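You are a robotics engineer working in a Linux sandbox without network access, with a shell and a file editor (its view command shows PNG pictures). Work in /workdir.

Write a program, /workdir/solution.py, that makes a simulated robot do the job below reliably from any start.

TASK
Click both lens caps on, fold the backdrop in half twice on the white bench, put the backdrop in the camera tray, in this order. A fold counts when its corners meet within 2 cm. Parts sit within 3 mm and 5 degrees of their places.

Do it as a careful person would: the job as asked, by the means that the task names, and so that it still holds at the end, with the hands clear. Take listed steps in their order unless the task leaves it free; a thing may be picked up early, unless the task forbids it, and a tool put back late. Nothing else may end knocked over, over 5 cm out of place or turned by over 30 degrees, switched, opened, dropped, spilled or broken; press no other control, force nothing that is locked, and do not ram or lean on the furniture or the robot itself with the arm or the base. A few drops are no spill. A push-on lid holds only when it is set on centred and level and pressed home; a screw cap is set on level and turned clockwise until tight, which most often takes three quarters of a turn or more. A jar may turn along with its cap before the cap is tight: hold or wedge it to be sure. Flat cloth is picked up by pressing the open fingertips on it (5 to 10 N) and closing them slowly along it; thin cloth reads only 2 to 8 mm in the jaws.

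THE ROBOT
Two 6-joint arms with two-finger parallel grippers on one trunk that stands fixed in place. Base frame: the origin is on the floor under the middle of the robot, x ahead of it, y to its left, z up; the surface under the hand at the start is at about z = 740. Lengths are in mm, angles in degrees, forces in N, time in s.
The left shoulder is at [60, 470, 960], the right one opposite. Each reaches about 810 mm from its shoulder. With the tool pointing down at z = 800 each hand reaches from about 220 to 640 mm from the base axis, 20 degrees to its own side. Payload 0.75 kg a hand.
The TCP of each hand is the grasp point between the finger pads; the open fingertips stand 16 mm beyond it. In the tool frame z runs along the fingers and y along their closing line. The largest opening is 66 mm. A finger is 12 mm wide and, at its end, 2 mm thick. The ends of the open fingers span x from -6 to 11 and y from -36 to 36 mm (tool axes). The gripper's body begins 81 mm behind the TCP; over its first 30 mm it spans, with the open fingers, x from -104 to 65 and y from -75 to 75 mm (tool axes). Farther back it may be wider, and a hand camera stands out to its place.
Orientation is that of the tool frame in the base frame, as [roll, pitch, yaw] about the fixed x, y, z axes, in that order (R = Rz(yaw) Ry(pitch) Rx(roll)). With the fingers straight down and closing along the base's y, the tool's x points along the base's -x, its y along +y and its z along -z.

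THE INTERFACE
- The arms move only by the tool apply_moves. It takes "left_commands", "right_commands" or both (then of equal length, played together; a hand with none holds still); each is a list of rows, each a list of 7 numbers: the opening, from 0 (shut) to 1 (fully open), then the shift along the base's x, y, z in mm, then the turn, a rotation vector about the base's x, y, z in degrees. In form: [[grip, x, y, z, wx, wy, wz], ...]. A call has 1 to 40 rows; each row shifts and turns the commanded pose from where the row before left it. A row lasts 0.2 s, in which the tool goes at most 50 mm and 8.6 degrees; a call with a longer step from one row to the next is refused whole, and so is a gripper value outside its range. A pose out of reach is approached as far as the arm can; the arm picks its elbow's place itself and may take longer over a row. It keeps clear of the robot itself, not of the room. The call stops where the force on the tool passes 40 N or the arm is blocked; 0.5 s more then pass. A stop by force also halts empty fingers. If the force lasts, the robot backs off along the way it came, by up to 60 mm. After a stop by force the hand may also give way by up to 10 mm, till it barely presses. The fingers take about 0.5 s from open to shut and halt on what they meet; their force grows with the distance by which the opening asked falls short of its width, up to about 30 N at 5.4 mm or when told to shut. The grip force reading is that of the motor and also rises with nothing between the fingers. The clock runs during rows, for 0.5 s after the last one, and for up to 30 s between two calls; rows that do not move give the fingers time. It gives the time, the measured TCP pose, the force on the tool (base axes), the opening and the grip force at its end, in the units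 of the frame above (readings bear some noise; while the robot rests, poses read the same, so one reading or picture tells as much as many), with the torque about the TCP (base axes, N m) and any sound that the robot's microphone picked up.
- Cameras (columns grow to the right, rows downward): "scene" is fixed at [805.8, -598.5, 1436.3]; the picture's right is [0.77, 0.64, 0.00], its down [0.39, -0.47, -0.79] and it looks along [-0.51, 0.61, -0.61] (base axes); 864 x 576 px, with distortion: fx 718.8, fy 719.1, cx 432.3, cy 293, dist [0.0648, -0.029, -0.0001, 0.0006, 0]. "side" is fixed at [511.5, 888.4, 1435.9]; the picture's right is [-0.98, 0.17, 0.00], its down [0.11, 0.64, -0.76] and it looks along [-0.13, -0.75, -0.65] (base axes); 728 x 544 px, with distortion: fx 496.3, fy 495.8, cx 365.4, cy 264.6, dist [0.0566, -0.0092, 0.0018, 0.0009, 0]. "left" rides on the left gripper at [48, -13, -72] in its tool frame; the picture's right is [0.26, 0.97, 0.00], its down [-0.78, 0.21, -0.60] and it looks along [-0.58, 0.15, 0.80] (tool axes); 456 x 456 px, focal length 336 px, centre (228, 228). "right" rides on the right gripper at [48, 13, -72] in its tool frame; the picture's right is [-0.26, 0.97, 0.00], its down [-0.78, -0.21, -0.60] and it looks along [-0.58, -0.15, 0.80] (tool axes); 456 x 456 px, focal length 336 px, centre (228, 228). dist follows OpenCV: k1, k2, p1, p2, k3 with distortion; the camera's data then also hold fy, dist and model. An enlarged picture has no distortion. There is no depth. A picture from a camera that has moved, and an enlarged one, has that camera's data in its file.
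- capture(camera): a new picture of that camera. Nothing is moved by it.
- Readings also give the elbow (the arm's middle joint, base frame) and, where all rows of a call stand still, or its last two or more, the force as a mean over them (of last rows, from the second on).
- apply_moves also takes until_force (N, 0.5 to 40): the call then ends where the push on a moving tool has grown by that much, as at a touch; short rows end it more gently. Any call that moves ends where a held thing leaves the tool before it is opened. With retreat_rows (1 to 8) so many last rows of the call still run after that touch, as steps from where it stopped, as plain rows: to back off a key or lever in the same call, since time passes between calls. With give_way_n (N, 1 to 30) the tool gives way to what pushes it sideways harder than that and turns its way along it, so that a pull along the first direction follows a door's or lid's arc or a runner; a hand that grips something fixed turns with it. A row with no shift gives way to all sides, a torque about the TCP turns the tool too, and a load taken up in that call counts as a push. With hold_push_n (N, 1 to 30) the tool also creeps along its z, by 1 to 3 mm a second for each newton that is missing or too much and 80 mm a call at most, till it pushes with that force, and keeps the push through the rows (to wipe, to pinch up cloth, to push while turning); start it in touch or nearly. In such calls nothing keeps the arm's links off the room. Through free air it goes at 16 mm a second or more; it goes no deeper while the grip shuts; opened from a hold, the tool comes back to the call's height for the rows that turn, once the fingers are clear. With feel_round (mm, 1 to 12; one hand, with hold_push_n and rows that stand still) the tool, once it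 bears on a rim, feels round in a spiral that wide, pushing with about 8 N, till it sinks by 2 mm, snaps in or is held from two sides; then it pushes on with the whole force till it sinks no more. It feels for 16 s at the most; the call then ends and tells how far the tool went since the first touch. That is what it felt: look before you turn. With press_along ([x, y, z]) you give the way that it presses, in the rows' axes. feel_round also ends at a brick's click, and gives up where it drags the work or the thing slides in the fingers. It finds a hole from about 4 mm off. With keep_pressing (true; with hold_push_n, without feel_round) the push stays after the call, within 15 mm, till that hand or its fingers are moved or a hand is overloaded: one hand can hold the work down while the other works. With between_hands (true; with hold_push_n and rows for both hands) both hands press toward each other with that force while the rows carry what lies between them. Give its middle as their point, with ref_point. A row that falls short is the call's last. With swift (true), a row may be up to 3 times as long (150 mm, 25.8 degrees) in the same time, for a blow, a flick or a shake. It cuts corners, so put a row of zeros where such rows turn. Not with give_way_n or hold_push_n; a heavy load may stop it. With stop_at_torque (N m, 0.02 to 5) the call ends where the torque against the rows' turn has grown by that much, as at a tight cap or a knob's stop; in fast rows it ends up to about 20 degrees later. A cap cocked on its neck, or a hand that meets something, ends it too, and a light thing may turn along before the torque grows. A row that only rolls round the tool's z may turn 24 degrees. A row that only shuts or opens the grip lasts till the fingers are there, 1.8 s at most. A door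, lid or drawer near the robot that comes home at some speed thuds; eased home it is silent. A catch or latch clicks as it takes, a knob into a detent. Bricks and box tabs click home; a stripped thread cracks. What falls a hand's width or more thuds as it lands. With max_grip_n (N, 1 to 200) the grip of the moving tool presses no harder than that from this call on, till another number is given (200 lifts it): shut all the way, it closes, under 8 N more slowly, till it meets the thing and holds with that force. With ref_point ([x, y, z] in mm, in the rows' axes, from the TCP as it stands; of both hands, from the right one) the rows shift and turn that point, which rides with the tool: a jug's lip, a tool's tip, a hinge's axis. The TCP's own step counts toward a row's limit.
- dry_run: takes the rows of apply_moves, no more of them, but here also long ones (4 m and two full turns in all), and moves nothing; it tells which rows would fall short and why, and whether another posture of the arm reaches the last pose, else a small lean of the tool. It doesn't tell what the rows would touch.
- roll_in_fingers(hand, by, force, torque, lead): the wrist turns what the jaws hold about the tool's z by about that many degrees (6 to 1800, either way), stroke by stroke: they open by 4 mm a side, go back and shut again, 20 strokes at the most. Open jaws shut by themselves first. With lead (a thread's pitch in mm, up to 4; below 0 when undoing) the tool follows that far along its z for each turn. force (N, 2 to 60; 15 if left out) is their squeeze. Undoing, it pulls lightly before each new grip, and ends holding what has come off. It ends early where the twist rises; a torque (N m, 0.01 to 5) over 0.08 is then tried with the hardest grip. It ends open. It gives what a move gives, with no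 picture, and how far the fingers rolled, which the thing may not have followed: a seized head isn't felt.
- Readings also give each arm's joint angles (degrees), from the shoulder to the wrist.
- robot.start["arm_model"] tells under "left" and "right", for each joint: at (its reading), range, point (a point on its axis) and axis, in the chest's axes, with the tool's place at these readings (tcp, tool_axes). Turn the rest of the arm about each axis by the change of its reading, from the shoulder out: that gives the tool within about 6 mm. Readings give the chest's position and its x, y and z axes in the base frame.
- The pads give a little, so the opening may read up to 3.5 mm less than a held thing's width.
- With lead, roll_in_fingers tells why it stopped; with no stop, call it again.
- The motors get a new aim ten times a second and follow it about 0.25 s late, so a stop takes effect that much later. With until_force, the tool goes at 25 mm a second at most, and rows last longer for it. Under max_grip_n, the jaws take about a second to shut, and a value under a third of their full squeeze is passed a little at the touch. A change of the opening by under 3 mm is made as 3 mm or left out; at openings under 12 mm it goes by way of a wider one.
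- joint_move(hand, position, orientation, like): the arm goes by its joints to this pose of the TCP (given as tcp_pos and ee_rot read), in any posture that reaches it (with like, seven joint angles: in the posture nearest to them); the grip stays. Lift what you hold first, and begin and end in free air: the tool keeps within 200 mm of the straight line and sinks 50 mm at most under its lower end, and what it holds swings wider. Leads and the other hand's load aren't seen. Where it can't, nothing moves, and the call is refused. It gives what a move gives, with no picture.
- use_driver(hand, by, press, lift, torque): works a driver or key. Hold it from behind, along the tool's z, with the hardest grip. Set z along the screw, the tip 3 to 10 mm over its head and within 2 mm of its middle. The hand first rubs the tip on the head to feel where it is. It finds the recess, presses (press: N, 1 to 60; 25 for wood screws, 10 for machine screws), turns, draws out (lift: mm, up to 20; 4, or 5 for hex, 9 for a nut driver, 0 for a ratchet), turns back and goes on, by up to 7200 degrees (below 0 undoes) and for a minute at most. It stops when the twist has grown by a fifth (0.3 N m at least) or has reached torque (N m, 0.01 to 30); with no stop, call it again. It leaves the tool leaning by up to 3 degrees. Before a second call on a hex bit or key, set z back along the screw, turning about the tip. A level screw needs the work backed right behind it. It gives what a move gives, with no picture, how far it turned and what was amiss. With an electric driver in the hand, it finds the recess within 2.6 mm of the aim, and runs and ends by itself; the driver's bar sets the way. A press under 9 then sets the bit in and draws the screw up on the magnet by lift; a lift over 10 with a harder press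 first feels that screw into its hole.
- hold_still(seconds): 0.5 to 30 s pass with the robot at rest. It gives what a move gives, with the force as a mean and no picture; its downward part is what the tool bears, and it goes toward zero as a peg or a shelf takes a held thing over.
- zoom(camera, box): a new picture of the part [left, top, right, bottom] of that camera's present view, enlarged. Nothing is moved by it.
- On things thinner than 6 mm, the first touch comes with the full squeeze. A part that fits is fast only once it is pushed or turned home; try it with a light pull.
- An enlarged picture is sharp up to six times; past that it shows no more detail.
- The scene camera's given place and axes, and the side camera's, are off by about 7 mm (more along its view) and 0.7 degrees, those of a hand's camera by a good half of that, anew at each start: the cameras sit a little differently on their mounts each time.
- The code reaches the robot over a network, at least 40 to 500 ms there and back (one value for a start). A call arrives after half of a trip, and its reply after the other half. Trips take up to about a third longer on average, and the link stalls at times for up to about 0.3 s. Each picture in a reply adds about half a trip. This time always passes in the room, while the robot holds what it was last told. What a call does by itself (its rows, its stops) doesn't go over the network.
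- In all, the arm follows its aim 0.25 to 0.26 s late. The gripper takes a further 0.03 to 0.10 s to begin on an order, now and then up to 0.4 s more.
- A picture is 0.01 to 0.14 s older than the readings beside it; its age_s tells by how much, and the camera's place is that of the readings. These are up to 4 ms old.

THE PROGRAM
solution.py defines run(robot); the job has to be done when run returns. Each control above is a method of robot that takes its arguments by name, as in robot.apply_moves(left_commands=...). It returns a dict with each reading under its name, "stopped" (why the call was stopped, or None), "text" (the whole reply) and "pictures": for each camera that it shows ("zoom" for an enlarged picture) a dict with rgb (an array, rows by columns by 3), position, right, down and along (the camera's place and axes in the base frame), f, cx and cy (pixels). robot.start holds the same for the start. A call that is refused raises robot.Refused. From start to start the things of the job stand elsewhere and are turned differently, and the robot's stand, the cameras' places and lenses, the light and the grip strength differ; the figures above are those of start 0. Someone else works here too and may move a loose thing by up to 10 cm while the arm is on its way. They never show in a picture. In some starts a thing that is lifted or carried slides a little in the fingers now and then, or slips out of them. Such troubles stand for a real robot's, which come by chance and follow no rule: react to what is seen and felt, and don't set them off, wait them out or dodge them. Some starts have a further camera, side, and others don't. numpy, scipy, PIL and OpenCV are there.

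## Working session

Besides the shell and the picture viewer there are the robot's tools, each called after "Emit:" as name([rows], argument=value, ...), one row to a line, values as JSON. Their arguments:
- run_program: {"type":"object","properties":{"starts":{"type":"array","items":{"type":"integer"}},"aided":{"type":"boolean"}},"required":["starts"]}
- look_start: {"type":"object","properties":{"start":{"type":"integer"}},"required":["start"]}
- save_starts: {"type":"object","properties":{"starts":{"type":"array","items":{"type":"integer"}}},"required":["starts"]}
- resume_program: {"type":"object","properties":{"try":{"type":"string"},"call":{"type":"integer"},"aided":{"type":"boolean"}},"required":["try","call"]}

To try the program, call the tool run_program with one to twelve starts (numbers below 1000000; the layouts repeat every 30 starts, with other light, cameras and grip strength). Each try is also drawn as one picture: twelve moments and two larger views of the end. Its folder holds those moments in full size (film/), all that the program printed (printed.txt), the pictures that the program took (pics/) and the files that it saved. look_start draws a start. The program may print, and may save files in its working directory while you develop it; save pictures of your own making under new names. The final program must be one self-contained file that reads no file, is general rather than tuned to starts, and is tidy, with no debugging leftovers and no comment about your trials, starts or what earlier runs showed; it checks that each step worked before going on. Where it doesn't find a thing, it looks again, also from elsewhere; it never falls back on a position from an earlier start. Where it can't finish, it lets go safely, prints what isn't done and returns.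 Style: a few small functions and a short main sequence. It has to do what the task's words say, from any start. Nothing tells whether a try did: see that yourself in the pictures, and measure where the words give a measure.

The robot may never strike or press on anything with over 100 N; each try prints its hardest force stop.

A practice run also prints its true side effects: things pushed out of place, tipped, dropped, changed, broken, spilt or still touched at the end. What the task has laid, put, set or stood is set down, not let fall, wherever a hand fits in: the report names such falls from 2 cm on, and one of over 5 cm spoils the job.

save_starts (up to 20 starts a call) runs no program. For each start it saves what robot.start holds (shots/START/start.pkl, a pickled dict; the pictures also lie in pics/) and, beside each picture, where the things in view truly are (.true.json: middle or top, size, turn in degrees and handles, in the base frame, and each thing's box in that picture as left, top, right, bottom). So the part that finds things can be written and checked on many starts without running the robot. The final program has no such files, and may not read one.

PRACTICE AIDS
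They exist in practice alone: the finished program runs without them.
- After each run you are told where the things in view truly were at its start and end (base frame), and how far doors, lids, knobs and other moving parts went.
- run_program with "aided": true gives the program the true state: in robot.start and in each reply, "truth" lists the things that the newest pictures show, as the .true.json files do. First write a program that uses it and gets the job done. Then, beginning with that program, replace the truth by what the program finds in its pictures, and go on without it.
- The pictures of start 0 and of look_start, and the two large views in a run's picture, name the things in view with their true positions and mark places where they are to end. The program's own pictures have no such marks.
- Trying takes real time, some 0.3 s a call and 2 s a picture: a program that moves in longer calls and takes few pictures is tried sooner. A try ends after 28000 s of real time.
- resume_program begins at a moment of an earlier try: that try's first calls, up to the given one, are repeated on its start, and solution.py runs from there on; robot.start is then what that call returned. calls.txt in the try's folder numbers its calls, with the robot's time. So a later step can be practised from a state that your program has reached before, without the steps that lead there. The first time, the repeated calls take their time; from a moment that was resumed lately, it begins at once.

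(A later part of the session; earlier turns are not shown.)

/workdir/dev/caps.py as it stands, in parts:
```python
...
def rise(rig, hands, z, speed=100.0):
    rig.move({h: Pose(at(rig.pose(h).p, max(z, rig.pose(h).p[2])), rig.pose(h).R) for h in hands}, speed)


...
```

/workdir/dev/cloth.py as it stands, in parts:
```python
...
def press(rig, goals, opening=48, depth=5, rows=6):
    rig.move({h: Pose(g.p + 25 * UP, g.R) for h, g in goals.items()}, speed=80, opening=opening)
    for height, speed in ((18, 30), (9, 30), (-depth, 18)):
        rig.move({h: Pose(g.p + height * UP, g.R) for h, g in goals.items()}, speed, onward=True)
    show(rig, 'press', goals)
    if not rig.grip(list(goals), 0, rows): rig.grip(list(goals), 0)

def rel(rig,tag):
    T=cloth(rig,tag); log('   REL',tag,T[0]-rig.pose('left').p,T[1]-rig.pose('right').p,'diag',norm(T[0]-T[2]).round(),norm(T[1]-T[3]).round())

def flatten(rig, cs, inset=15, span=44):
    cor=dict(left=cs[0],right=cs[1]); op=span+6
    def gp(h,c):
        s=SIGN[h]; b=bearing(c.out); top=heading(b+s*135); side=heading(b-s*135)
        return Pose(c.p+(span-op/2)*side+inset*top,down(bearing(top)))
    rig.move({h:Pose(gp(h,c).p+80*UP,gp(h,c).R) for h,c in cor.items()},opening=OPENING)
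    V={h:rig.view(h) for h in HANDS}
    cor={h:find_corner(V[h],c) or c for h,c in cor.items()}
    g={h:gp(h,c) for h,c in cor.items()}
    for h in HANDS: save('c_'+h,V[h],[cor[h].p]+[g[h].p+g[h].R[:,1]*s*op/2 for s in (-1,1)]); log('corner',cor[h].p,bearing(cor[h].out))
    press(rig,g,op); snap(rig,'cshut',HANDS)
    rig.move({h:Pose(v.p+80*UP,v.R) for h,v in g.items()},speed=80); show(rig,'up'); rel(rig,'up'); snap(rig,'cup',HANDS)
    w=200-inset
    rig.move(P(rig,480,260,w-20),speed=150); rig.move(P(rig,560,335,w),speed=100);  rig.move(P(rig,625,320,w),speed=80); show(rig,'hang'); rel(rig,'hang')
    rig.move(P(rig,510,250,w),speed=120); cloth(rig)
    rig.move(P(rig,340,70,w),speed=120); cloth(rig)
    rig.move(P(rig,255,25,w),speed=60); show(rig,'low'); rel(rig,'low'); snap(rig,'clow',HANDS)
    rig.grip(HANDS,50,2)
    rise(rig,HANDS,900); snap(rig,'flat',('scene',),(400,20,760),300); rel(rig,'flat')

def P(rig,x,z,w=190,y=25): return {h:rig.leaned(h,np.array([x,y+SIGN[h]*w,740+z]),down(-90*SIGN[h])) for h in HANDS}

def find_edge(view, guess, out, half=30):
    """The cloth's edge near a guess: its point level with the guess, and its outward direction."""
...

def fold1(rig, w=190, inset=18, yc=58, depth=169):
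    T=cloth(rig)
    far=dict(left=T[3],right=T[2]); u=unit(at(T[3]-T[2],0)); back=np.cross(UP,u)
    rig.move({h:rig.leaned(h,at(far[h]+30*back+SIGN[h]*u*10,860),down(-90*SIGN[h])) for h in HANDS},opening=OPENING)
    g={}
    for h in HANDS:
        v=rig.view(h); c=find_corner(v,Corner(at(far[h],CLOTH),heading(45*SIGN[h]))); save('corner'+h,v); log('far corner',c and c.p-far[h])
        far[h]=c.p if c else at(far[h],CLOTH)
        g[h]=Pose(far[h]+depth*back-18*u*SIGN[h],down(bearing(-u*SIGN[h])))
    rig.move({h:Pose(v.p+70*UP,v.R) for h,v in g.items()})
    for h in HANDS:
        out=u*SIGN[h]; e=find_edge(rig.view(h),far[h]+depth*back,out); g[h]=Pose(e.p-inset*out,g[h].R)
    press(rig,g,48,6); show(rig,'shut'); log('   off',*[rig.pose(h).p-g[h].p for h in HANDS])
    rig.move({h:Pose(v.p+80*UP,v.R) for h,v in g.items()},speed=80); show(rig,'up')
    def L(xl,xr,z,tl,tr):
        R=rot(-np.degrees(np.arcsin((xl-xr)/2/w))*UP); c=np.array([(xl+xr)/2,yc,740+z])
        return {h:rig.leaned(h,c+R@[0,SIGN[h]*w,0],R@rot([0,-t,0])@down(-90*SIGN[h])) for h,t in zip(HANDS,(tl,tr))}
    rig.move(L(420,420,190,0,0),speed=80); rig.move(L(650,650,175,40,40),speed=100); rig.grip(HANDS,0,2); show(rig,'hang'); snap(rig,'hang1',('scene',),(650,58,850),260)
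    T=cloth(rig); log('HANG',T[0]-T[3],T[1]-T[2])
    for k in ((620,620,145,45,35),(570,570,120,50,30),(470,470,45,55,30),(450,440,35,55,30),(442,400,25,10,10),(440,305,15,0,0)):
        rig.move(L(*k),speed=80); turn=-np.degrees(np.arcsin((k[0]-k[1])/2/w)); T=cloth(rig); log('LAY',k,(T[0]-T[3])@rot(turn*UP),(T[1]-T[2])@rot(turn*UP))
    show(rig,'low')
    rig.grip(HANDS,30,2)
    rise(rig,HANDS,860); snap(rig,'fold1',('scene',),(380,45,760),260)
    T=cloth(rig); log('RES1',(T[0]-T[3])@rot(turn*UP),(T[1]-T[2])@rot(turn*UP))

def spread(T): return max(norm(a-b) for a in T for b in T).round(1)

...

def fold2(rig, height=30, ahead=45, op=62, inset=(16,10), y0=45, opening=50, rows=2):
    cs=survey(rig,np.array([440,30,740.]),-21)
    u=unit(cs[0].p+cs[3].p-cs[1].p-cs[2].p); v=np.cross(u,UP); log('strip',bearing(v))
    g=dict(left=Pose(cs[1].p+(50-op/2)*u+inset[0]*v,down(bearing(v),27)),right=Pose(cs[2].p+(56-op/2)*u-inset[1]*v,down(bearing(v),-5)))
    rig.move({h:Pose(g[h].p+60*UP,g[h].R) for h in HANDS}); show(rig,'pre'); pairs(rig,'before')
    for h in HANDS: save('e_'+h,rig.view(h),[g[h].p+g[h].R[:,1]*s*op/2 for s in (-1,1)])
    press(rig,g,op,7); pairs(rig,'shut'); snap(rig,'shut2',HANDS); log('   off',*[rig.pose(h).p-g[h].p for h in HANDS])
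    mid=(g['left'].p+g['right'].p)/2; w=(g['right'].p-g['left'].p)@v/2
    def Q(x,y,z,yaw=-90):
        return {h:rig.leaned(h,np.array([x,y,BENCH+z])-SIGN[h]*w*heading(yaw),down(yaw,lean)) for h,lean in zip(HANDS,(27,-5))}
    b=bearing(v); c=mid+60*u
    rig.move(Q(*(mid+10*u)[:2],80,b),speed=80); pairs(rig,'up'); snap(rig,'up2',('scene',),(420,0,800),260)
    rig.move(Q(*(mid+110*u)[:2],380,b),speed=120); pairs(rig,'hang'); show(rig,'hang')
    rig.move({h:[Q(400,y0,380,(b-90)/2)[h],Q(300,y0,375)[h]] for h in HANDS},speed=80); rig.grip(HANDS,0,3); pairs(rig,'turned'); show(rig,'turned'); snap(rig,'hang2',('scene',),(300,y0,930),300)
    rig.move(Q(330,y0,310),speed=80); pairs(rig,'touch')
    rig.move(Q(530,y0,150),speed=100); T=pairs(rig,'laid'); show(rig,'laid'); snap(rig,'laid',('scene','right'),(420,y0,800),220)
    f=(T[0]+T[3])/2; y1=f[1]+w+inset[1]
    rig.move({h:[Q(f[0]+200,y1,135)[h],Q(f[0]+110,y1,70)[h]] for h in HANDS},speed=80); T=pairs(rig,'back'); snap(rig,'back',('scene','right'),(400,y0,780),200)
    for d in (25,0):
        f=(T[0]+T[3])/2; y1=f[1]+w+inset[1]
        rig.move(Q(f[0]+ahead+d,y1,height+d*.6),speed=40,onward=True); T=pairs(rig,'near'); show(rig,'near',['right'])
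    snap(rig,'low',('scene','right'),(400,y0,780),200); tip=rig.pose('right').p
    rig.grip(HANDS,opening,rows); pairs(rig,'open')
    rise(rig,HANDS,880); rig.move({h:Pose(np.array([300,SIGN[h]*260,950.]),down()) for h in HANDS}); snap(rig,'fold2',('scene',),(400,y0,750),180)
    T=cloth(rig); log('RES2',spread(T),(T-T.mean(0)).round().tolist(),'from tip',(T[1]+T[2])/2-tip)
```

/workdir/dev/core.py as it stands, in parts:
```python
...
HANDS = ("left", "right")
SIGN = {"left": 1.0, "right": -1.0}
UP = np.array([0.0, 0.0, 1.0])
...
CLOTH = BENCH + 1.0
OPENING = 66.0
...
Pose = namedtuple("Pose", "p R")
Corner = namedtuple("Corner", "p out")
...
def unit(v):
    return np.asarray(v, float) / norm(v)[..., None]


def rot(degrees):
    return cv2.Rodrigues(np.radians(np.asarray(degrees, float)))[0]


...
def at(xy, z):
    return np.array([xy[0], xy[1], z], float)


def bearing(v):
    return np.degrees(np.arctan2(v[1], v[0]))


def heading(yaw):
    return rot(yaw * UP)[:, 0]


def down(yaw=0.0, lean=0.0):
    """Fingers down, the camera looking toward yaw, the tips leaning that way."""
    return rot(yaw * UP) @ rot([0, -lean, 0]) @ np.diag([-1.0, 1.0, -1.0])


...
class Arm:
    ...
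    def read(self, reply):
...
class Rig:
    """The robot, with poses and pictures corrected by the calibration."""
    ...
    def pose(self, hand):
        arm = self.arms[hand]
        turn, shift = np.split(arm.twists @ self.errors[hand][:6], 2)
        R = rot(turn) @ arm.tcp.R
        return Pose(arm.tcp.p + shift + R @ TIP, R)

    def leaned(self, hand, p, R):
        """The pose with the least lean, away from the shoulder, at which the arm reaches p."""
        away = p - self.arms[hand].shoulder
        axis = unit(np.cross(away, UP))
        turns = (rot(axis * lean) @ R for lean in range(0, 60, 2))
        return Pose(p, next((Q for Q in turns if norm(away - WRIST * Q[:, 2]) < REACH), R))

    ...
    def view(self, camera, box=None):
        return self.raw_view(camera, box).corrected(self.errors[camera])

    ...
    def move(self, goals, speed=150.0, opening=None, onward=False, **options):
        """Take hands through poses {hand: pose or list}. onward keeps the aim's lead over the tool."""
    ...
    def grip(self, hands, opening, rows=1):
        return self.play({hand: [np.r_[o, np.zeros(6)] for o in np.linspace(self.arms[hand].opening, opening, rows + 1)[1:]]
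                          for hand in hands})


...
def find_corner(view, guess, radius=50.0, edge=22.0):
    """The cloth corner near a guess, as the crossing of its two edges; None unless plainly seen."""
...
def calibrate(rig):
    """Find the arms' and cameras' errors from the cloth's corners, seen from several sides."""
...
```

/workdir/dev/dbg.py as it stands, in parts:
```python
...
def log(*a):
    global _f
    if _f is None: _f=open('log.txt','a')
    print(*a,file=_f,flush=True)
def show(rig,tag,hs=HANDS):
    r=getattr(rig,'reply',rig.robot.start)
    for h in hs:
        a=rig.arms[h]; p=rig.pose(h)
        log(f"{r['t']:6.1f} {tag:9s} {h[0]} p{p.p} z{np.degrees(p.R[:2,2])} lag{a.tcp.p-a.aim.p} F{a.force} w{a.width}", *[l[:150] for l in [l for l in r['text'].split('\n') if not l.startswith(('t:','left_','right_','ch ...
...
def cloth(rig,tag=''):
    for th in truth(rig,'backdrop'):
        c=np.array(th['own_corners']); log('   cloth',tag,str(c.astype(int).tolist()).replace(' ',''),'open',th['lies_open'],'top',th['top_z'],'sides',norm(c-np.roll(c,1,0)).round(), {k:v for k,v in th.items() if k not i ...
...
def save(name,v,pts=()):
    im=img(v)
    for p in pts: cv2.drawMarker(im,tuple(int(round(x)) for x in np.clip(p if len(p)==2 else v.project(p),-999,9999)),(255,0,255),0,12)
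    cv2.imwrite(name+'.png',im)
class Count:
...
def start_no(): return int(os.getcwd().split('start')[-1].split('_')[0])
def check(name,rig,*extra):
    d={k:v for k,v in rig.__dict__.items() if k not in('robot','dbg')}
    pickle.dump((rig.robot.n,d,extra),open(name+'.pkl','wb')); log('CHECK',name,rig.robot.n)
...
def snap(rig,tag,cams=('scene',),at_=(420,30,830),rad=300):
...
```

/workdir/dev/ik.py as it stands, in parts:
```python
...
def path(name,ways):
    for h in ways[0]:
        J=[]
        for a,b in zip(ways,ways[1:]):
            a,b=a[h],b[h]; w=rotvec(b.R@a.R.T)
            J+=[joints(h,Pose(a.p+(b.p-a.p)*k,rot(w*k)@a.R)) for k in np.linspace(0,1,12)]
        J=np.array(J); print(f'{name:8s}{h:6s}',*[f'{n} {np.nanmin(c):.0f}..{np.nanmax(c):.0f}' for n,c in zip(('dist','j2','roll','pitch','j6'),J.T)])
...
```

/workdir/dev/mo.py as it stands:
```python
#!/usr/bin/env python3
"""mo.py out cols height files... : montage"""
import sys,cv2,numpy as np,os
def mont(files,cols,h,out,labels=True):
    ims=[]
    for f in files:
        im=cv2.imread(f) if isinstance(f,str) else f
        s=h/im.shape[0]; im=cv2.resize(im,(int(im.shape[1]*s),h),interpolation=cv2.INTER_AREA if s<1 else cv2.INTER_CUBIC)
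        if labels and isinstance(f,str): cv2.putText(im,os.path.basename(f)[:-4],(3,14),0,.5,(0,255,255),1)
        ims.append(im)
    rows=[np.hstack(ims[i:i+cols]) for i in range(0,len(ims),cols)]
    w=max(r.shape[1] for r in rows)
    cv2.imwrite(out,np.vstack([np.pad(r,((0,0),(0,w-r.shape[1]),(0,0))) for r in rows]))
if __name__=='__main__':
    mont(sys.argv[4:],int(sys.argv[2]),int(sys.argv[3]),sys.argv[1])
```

```bash
cd /workdir; python3 - <<'E'
s=open('dev/cloth.py').read()
a=s.index('def fold1('); b=s.index('def spread(')
new='''def hang1(rig, inset=16, depth=169):
    T=cloth(rig)
    far=dict(left=T[3],right=T[2]); u=unit(at(T[3]-T[2],0)); back=np.cross(UP,u)
    rig.move({h:rig.leaned(h,at(far[h]+30*back+SIGN[h]*u*10,860),down(-90*SIGN[h])) for h in HANDS},opening=OPENING)
    g={}
    for h in HANDS:
        v=rig.view(h); c=find_corner(v,Corner(at(far[h],CLOTH),heading(45*SIGN[h]))); log('far corner',c and c.p-far[h])
        far[h]=c.p if c else at(far[h],CLOTH)
        g[h]=Pose(far[h]+depth*back-18*u*SIGN[h],down(bearing(-u*SIGN[h])))
    rig.move({h:Pose(v.p+70*UP,v.R) for h,v in g.items()})
    for h in HANDS:
        out=u*SIGN[h]; e=find_edge(rig.view(h),far[h]+depth*back,out); g[h]=Pose(e.p-inset*out,g[h].R)
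    press(rig,g,48,6); show(rig,'shut'); log('   off',*[rig.pose(h).p-g[h].p for h in HANDS])
    rig.move({h:Pose(v.p+80*UP,v.R) for h,v in g.items()},speed=80); show(rig,'up')

def L(rig,x,y,z,tl,tr,w=192):
    return {h:rig.leaned(h,np.array([x,y+SIGN[h]*w,740+z]),rot([0,-t,0])@down(-90*SIGN[h])) for h,t in zip(HANDS,(tl,tr))}

def lay1(rig,ways):
    rig.move(L(rig,420,ways[0][1],190,0,0),speed=80); rig.move(L(rig,*ways[0]),speed=100); rig.grip(HANDS,0,2); show(rig,'hang')
    T=cloth(rig); log('HANG',T[0]-T[3],T[1]-T[2],T[:,2]); snap(rig,'hang1',('scene',),T[1],90)
    for k in ways[1:]:
        rig.move(L(rig,*k),speed=80); T=cloth(rig); log('LAY',T[0]-T[3],T[1]-T[2])
    show(rig,'low')

def page(rig,h=150,top=75,lead=1.0,speed=100,roll=160):
    rig.grip(['right'],30,2); rise(rig,['right'],860); rig.move({'right':Pose(np.array([330,-330,1000.]),down())})
    p0=rig.pose('left').p; T=cloth(rig); yf=T[:,1].mean(); r=p0[1]-yf
    def W(phi):
        s=np.sin(np.radians(phi)); R=rot(-25*phi/180*UP)@rot([0,-(55+(top-55)*s),0])@down(-90); R=rot(min(roll,phi*lead)*R[:,2])@R
        return Pose(np.array([p0[0],yf+r*np.cos(np.radians(phi)),765+h*s]),R)
    for a in (0,45,90,135):
        rig.move({'left':[W(a+k) for k in (15,30,45)]},speed); show(rig,'page',['left']); snap(rig,'page',('scene',),(520,yf,810),250)
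    T=cloth(rig); log('PAGE',spread(T),(T-T.mean(0)).round().tolist())

'''
open('dev/cloth.py','w').write(s[:a]+new+s[b:s.index('def fold2(')])
E
cat > solution.py <<'E'
import sys; sys.path.insert(0,'/workdir/dev')
from dbg import *
from cloth import *
END=[(470,58,45,55,30),(445,58,25,55,30)]
SHALLOW=[(670,58,175,40,40),(660,58,160,45,35),(560,58,130,50,30)]+END
SIDE=[(660,10,175,40,40),(650,10,160,45,35),(570,58,130,50,30)]+END
VAR={2:(SHALLOW,(150,75,1)),4:(SHALLOW,(110,55,1.3)),7:(SHALLOW,(185,90,1)),10:(SIDE,(150,90,1.4)),13:(SIDE,(110,90,1)),17:(SIDE,(180,55,1.3))}
def run(robot):
    var=VAR[start_no()]; log(var)
    rig=Rig(Count(robot)); cs=calibrate(rig)
    flatten(rig,cs,9); check('flat',rig)
    hang1(rig); check('up1',rig); lay1(rig,var[0]); check('lay1',rig)
    page(rig,*var[1]); check('page',rig)
E
```

```text
(no output)
```

Emit:
run_program(starts=[2,4,7,10,13,17], aided=true)

```text
start 2: the program ran to its end; ended at 104 s after 74 calls; force stops 0; side effects: backdrop is still touched; picture: runs/022_start2/film.png
truly, at the start (base frame, mm): lens cap middle [368.0, -241.0, 747.0], turned -97.0 degrees; lens cap middle [296.0, -319.0, 747.0], turned -55.0 degrees; backdrop middle [495.0, 29.0, 751.0], its own corners [[350.0, 154.0, 741.0], [403.0, -125.0, 741.0], [639.0, -96.0, 741.0], [592.0, 188.0, 741.0]], 53% lying open; white bench top [595.0, 470.0, 740.0], turned -90.0 degrees; backdrop tray top [465.0, 405.0, 744.0], turned -90.0 degrees; camera tray middle [465.0, 405.0, 757.0], turned -90.0 degrees
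truly, at the end (base frame, mm): lens cap middle [368.0, -241.0, 747.0], turned -97.0 degrees; lens cap middle [296.0, -319.0, 747.0], turned -55.0 degrees; backdrop middle [473.0, -34.0, 753.0], its own corners [[466.0, -133.0, 743.0], [572.0, -106.0, 748.0], [575.0, -114.0, 750.0], [405.0, -71.0, 743.0]], 24% lying open; white bench top [595.0, 470.0, 740.0], turned -90.0 degrees; backdrop tray top [465.0, 405.0, 744.0], turned -90.0 degrees; filter bowl middle [575.0, -630.0, 790.0], turned -90.0 degrees

start 4: the program ran to its end; ended at 110 s after 74 calls; force stops 0; side effects: backdrop is still touched; picture: runs/022_start4/film.png
truly, at the start (base frame, mm): lens cap middle [350.0, -252.0, 747.0], turned -69.0 degrees; lens cap middle [290.0, -349.0, 747.0], turned -94.0 degrees; backdrop middle [495.0, 29.0, 751.0], its own corners [[350.0, 154.0, 741.0], [403.0, -125.0, 741.0], [639.0, -96.0, 741.0], [592.0, 188.0, 741.0]], 53% lying open; white bench top [595.0, 470.0, 740.0], turned -90.0 degrees; backdrop tray top [465.0, 405.0, 744.0], turned -90.0 degrees; camera tray middle [465.0, 405.0, 757.0], turned -90.0 degrees
truly, at the end (base frame, mm): lens cap middle [350.0, -252.0, 747.0], turned -69.0 degrees; lens cap middle [290.0, -349.0, 747.0], turned -94.0 degrees; backdrop middle [491.0, -24.0, 749.0], its own corners [[456.0, -8.0, 743.0], [569.0, -101.0, 743.0], [587.0, -127.0, 741.0], [438.0, 22.0, 748.0]], 27% lying open; white bench top [595.0, 470.0, 740.0], turned -90.0 degrees; backdrop tray top [465.0, 405.0, 744.0], turned -90.0 degrees; filter bowl middle [575.0, -630.0, 790.0], turned -90.0 degrees

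start 7: the program ran to its end; ended at 124 s after 74 calls; force stops 0; side effects: backdrop is still touched; picture: runs/022_start7/film.png
truly, at the start (base frame, mm): lens cap middle [380.0, -228.0, 747.0], turned -55.0 degrees; lens cap middle [288.0, -302.0, 747.0], turned -90.0 degrees; backdrop middle [495.0, 29.0, 751.0], its own corners [[350.0, 154.0, 741.0], [403.0, -125.0, 741.0], [639.0, -96.0, 741.0], [592.0, 188.0, 741.0]], 53% lying open; white bench top [595.0, 470.0, 740.0], turned -90.0 degrees; backdrop tray top [465.0, 405.0, 744.0], turned -90.0 degrees; camera tray middle [465.0, 405.0, 757.0], turned -90.0 degrees
truly, at the end (base frame, mm): lens cap middle [380.0, -228.0, 747.0], turned -55.0 degrees; lens cap middle [288.0, -302.0, 747.0], turned -90.0 degrees; backdrop middle [482.0, -39.0, 751.0], its own corners [[439.0, -120.0, 744.0], [566.0, -89.0, 743.0], [583.0, -114.0, 742.0], [432.0, -100.0, 743.0]], 23% lying open; white bench top [595.0, 470.0, 740.0], turned -90.0 degrees; backdrop tray top [465.0, 405.0, 744.0], turned -90.0 degrees; filter bowl middle [575.0, -630.0, 790.0], turned -90.0 degrees

start 10: the program ran to its end; ended at 136 s after 74 calls; force stops 0; side effects: backdrop is still touched; picture: runs/022_start10/film.png
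truly, at the start (base frame, mm): lens cap middle [332.0, -256.0, 747.0], turned -95.0 degrees; lens cap middle [372.0, -370.0, 747.0], turned -89.0 degrees; backdrop middle [495.0, 29.0, 751.0], its own corners [[350.0, 154.0, 741.0], [403.0, -125.0, 741.0], [639.0, -96.0, 741.0], [592.0, 188.0, 741.0]], 53% lying open; white bench top [595.0, 470.0, 740.0], turned -90.0 degrees; backdrop tray top [465.0, 405.0, 744.0], turned -90.0 degrees
truly, at the end (base frame, mm): lens cap middle [332.0, -256.0, 747.0], turned -95.0 degrees; lens cap middle [372.0, -370.0, 747.0], turned -89.0 degrees; backdrop middle [481.0, -26.0, 753.0], its own corners [[426.0, -86.0, 744.0], [573.0, -107.0, 748.0], [579.0, -121.0, 748.0], [393.0, -42.0, 757.0]], 25% lying open; white bench top [595.0, 470.0, 740.0], turned -90.0 degrees; backdrop tray top [465.0, 405.0, 744.0], turned -90.0 degrees; filter bowl middle [575.0, -630.0, 790.0], turned -90.0 degrees

start 13: the program ran to its end; ended at 95 s after 75 calls; force stops 0; side effects: backdrop is still touched; picture: runs/022_start13/film.png
truly, at the start (base frame, mm): lens cap middle [357.0, -236.0, 747.0], turned -69.0 degrees; lens cap middle [336.0, -313.0, 747.0], turned -108.0 degrees; backdrop middle [495.0, 29.0, 751.0], its own corners [[350.0, 154.0, 741.0], [403.0, -125.0, 741.0], [639.0, -96.0, 741.0], [592.0, 188.0, 741.0]], 53% lying open; white bench top [595.0, 470.0, 740.0], turned -90.0 degrees; backdrop tray top [465.0, 405.0, 744.0], turned -90.0 degrees; camera tray middle [465.0, 405.0, 757.0], turned -90.0 degrees
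truly, at the end (base frame, mm): lens cap middle [357.0, -236.0, 747.0], turned -69.0 degrees; lens cap middle [336.0, -313.0, 747.0], turned -108.0 degrees; backdrop middle [500.0, -34.0, 748.0], its own corners [[540.0, -138.0, 744.0], [571.0, -112.0, 743.0], [585.0, -135.0, 741.0], [545.0, -126.0, 744.0]], 26% lying open; white bench top [595.0, 470.0, 740.0], turned -90.0 degrees; backdrop tray top [465.0, 405.0, 744.0], turned -90.0 degrees; filter bowl middle [575.0, -630.0, 790.0], turned -90.0 degrees

start 17: the program ran to its end; ended at 117 s after 74 calls; force stops 0; side effects: backdrop is still touched; picture: runs/022_start17/film.png
truly, at the start (base frame, mm): lens cap middle [319.0, -245.0, 747.0], turned -89.0 degrees; lens cap middle [333.0, -362.0, 747.0], turned -90.0 degrees; backdrop middle [495.0, 29.0, 751.0], its own corners [[350.0, 154.0, 741.0], [403.0, -125.0, 741.0], [639.0, -96.0, 741.0], [592.0, 188.0, 741.0]], 53% lying open; white bench top [595.0, 470.0, 740.0], turned -90.0 degrees; backdrop tray top [465.0, 405.0, 744.0], turned -90.0 degrees; camera tray middle [465.0, 405.0, 757.0], turned -90.0 degrees
truly, at the end (base frame, mm): lens cap middle [319.0, -245.0, 747.0], turned -89.0 degrees; lens cap middle [333.0, -362.0, 747.0], turned -90.0 degrees; backdrop middle [483.0, -26.0, 749.0], its own corners [[472.0, -101.0, 744.0], [574.0, -85.0, 752.0], [578.0, -97.0, 756.0], [431.0, -69.0, 743.0]], 24% lying open; white bench top [595.0, 470.0, 740.0], turned -90.0 degrees; backdrop tray top [465.0, 406.0, 744.0], turned -90.0 degrees; filter bowl middle [575.0, -630.0, 790.0], turned -90.0 degrees
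```

```bash
cd /workdir; cat > dev/g.sh <<'E'
#!/bin/bash
# g.sh run pattern [width]: compact grep of logs
for d in $(ls -dv /workdir/runs/$1_start*); do echo -n "${d##*start}: "; grep -E "$2" $d/log.txt | tr -s ' ' | sed 's/\. /,/g; s/\.\]/]/g; s/\[ /[/g; s/\.0\b//g; s/, /,/g' | cut -c1-${3:-200} | tr '\n' "${4:- }"; echo; done
E
chmod +x dev/g.sh; dev/g.sh 022 '^HANG|^LAY|^PAGE'; python3 dev/mo.py m.png 5 300 $(for s in 2 7 13 17; do echo runs/022_start$s/s*hang1*.png runs/022_start$s/s*page*.png; done)
```

```text
2: HANG [-14,10,-3] [-18,14,-4] [773,768,772,776] LAY [-4,10,-1] [-17,13,-4] LAY [-4,9,-2] [-19,8,6] LAY [-2,9,-2] [-3,8,-2] LAY [-2,9,-2] [-2,8,-2] PAGE 175.5 [[-38,-27,-3],[68,0,2],[70,-8,4],[-100,35,-3]] 
4: HANG [-6,12,0] [-4,24,-5] [759,760,765,759] LAY [-8,14,0] [-5,24,3] LAY [-6,12,-1] [-19,19,8] LAY [-4,12,-3] [-17,28,2] LAY [-3,12,-3] [-15,29,2] PAGE 211.5 [[-56,46,-1],[57,-48,-1],[75,-74,-3],[-75,76,4]] 
7: HANG [-14,15,-2] [-9,20,-6] [760,760,766,762] LAY [-5,14,0] [-3,21,-3] LAY [-3,13,-2] [-22,16,9] LAY [-1,13,-3] [-15,25,2] LAY [0,14,-3] [-13,27,2] PAGE 150.7 [[-66,-14,1],[61,17,0],[78,-8,-1],[-72,6,0]] 
10: HANG [-11,11,-3] [-23,22,-7] [768,765,772,771] LAY [-3,10,-1] [-20,22,-7] LAY [-6,10,-1] [-8,15,0] LAY [-2,10,-3] [-6,15,1] LAY [-1,11,-3] [-5,14,1] PAGE 201.4 [[-67,3,-5],[80,-18,-1],[86,-32,-1],[-99,47,8]] 
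13: HANG [-14,11,-2] [-4,19,-9] [767,765,774,769] LAY [-7,11,-1] [-14,18,-7] LAY [-3,10,-2] [-25,16,9] LAY [0,10,-3] [-16,22,2] LAY [0,10,-3] [-14,23,1] PAGE 45.2 [[-20,-10,1],[11,16,0],[25,-7,-2],[-15,2,1]] 
17: HANG [-15,1,2] [-7,10,-4] [766,761,765,764] LAY [-9,-1,0] [-3,9,0] LAY [-12,1,0] [-6,15,-8] LAY [-8,1,-2] [-2,13,-4] LAY [-8,1,-2] [-2,13,-4] PAGE 150.2 [[-42,-12,-5],[60,3,3],[64,-9,7],[-83,19,-6]] 
```

View /workdir/m.png

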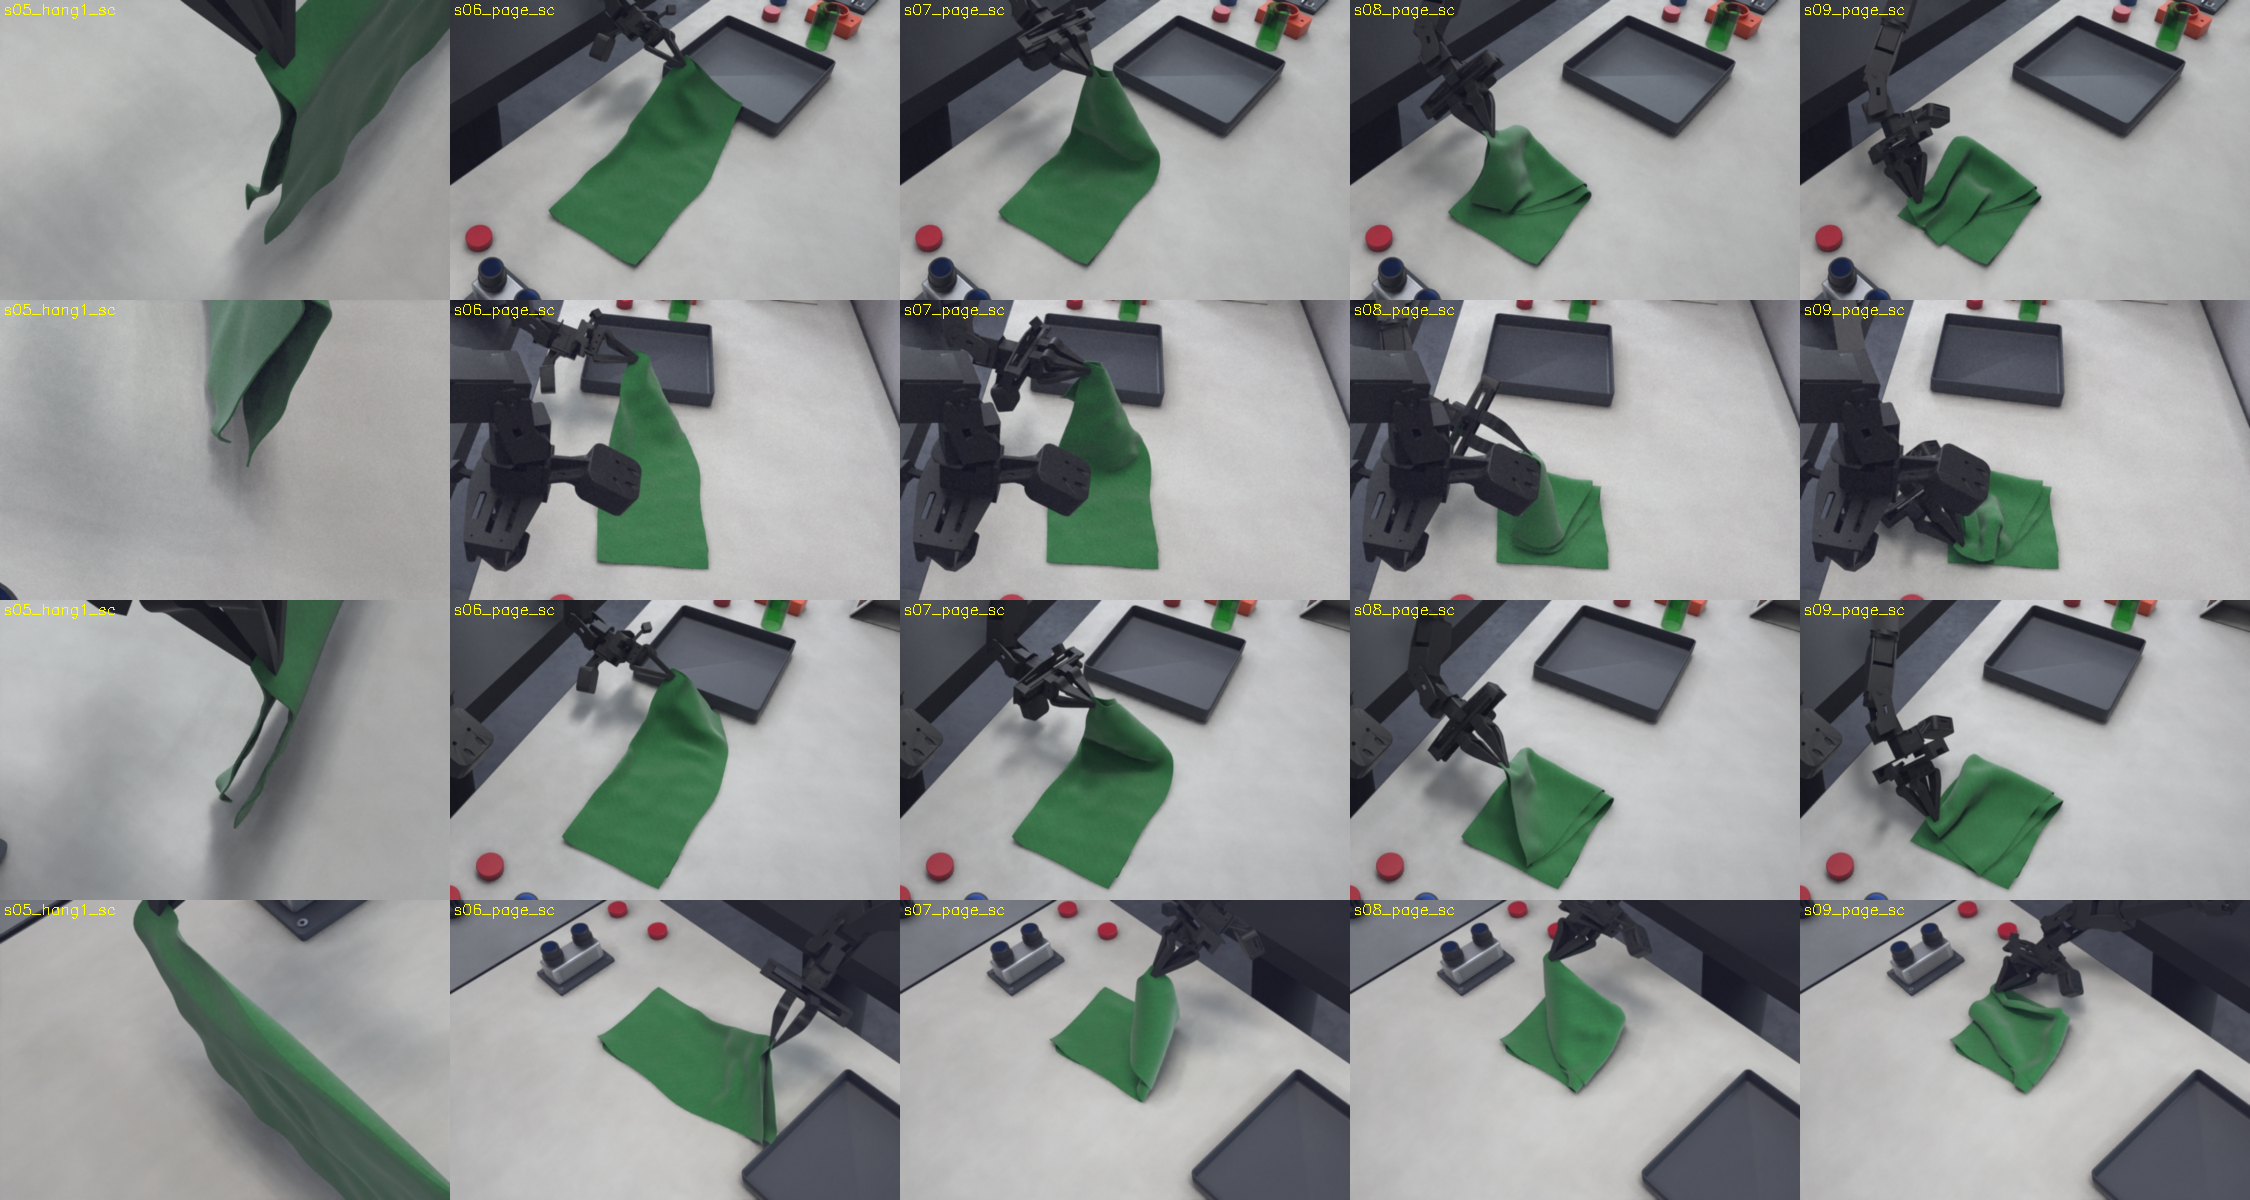

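```bash
cd /workdir
python3 dev/mo.py m.png 6 330 runs/022_start{2,4,7,10,13,17}/s01_cshut_ri.png runs/022_start{2,4,7,10,13,17}/s03_clow_ri.png runs/022_start{2,4,7,10,13,17}/s05_hang1*.png; dev/g.sh 022 'REL (up|hang|low)' 70
```

```text
2:  REL up [-9.1 6.1 -4,] [-4.5 -3.8 10.5] diag 389 370  REL hang [-5.9 1.7 -6.1] [-12.6 -7.9 7.6] diag 500 492  REL low [-8.6 6.6 -4.6] [-5.3 -4,10.1] diag 507 489 
4:  REL up [0.8 9,0.2] [-0.3 3.7 6.1] diag 386 365  REL hang [3.8 6.5 -4.1] [-3.2 1.3 4.2] diag 502 485  REL low [0.9 11,-0.8] [-0.1 6.9 7.4] diag 508 481 
7:  REL up [1,6.2 -1,] [-3.8 9.3 11.7] diag 390 363  REL hang [3.9 2.7 -5,] [-9.2 3.7 11.2] diag 502 491  REL low [2.5 5.9 -1.5] [-0.2 12.4 13.8] diag 507 482 
10:  REL up [-1,6.8 0.6] [-0.4 3,21,] diag 386 370  REL hang [-0.9 2.9 0.5] [-11.9 -6.6 19,] diag 503 498  REL low [-1.3 7.6 0.6] [0.4 3.3 20.7] diag 505 485 
13:  REL up [-5.6 10.3 -0.3] [-10.2 12.8 11.6] diag 381 354  REL hang [-3.4 9.7 -3.3] [-14.2 8.9 11.4] diag 501 487  REL low [-4.9 10.7 -1.1] [-6.7 16.6 13.6] diag 507 480 
17:  REL up [5,8.4 -2.4] [4.4 1.1 5.7] diag 390 369  REL hang [7.6 4.4 -6.3] [0.9 -1.4 4.3] diag 500 480  REL low [6.2 9.3 -2.5] [4.5 3.3 6.3] diag 506 486 
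```

View /workdir/m.png

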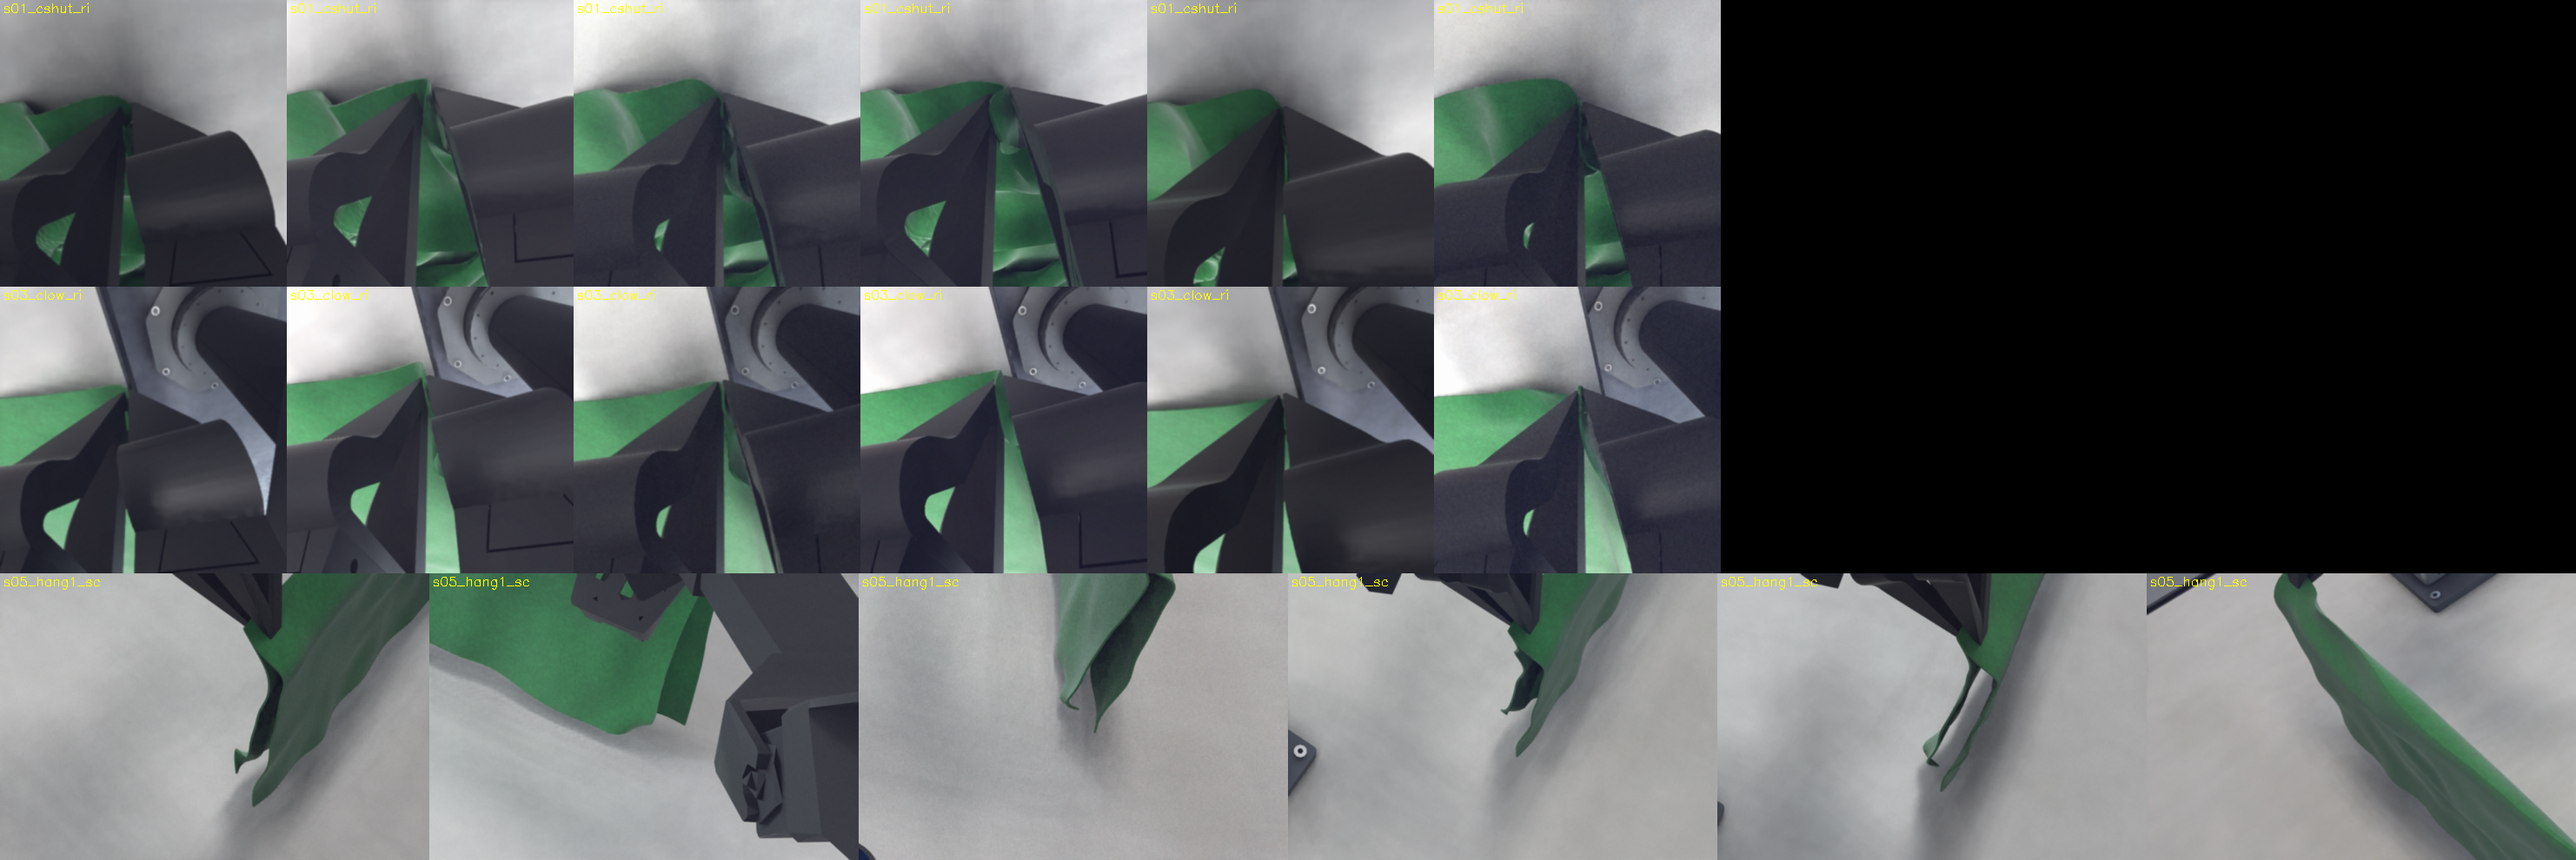

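```bash
cd /workdir
python3 - <<'E'
s=open('dev/cloth.py').read()
a=s.index('def flatten('); b=s.index('def P(')
new='''def flatten(rig, cs, inset=14, d=45, op=48):
    cor=dict(left=cs[0],right=cs[1])
    def gp(h,c):
        s=SIGN[h]; b=bearing(c.out); top=heading(b+s*135); side=heading(b-s*135)
        return Pose(c.p+d*side+inset*top,down(bearing(top)))
    rig.move({h:Pose(gp(h,c).p+80*UP,gp(h,c).R) for h,c in cor.items()},opening=OPENING)
    V={h:rig.view(h) for h in HANDS}
    cor={h:find_corner(V[h],c) or c for h,c in cor.items()}
    g={h:gp(h,c) for h,c in cor.items()}
    for h in HANDS: save('c_'+h,V[h],[cor[h].p]+[g[h].p+g[h].R[:,1]*s*op/2 for s in (-1,1)]); log('corner',cor[h].p,bearing(cor[h].out))
    press(rig,g,op)
    rig.move({h:Pose(v.p+80*UP,v.R) for h,v in g.items()},speed=80); show(rig,'up'); rel(rig,'up')
    w=200-inset; top=357-d
    rig.move(P(rig,480,260,w-20),speed=150); rig.move(P(rig,560,top,w),speed=100);  rig.move(P(rig,625,top-15,w),speed=80); show(rig,'hang'); rel(rig,'hang')
    rig.move({h:[P(rig,510,top-85,w)[h],P(rig,340,70,w)[h]] for h in HANDS},speed=120)
    rig.move(P(rig,262,30,w),speed=60); show(rig,'low'); rel(rig,'low')
    rig.grip(HANDS,50,2)
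    rise(rig,HANDS,900); snap(rig,'flat',('scene',),(400,20,760),300); rel(rig,'flat')

'''
s=s[:a]+new+s[b:]
a=s.index('def page('); b=s.index('def spread(')
new='''def page(rig,ways,speed=100):
    """ways: (share of the way, dx, z, roll, tilt)"""
    rig.grip(['right'],30,2); rise(rig,['right'],860); rig.move({'right':Pose(np.array([330,-330,1000.]),down())})
    p0=rig.pose('left').p; T=cloth(rig); yf=T[:,1].mean(); r=p0[1]-yf
    for s,dx,z,roll,tilt in ways:
        R=rot(-25*max(0,2*s-1)*UP)@rot([0,-tilt,0])@down(-90); R=rot(roll*R[:,2])@R
        rig.move({'left':Pose(np.array([p0[0]+dx,yf+r*(1-2*s),740+z]),R)},speed); show(rig,'page',['left']); T=cloth(rig); o=[p0[0],yf,740]
        log('PG',(rig.pose('left').p-o).round(),(T[0]-o).round(),(T[3]-o).round())
        if .25<s<.9 or s==1: snap(rig,'page',('scene',),(520,yf-30,790),200)
    T=cloth(rig); log('PAGE',spread(T),(T-T.mean(0)).round().tolist())

'''
open('dev/cloth.py','w').write(s[:a]+new+s[b:])
E
cat > solution.py <<'E'
import sys; sys.path.insert(0,'/workdir/dev')
from dbg import *
from cloth import *
LAY=[(655,58,175,40,40),(640,58,155,45,35),(570,58,125,50,30),(470,58,45,55,30),(445,58,25,55,30)]
END=[(.92,15,50,155,62),(1,0,28,160,55)]
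VAR={2:((12,45),[(.07,0,80,30,72),(.2,0,125,55,85),(.4,0,140,80,90),(.6,10,135,100,90),(.78,30,100,125,75)]+END),
     4:((18,45),[(.07,0,80,15,72),(.2,0,125,30,85),(.4,0,140,50,90),(.6,10,135,75,90),(.78,30,100,110,75)]+END),
     7:((12,63),[(.05,0,70,45,60),(.15,0,85,90,62),(.35,0,85,140,65),(.55,0,70,160,68),(.78,10,60,160,65)]+END),
     10:((18,63),[(.07,0,70,20,62),(.2,0,85,45,62),(.4,0,85,80,62),(.6,0,85,110,62),(.78,10,70,140,62)]+END),
     13:((12,54),[(.07,0,80,30,72),(.2,20,125,55,88),(.4,50,140,80,100),(.6,65,135,100,100),(.78,55,100,125,80)]+END),
     17:((18,54),[(.07,-10,80,30,72),(.2,-30,125,55,85),(.4,-45,135,80,90),(.6,-30,130,100,90),(.78,10,100,125,75)]+END),
     18:((15,80),[(.07,0,80,20,72),(.2,0,140,40,92),(.4,0,165,65,110),(.6,10,160,90,110),(.78,20,115,120,90)]+END),
     20:((15,35),[(.07,0,70,0,62),(.2,0,85,10,62),(.4,0,85,30,62),(.6,0,85,60,62),(.78,10,85,110,62)]+END)}
def run(robot):
    var=VAR[start_no()]; log(var)
    rig=Rig(Count(robot)); cs=calibrate(rig)
    flatten(rig,cs,*var[0]); check('flat',rig)
    hang1(rig); check('up1',rig); lay1(rig,LAY); check('lay1',rig)
    page(rig,var[1]); check('page',rig)
E
```

```text
(no output)
```

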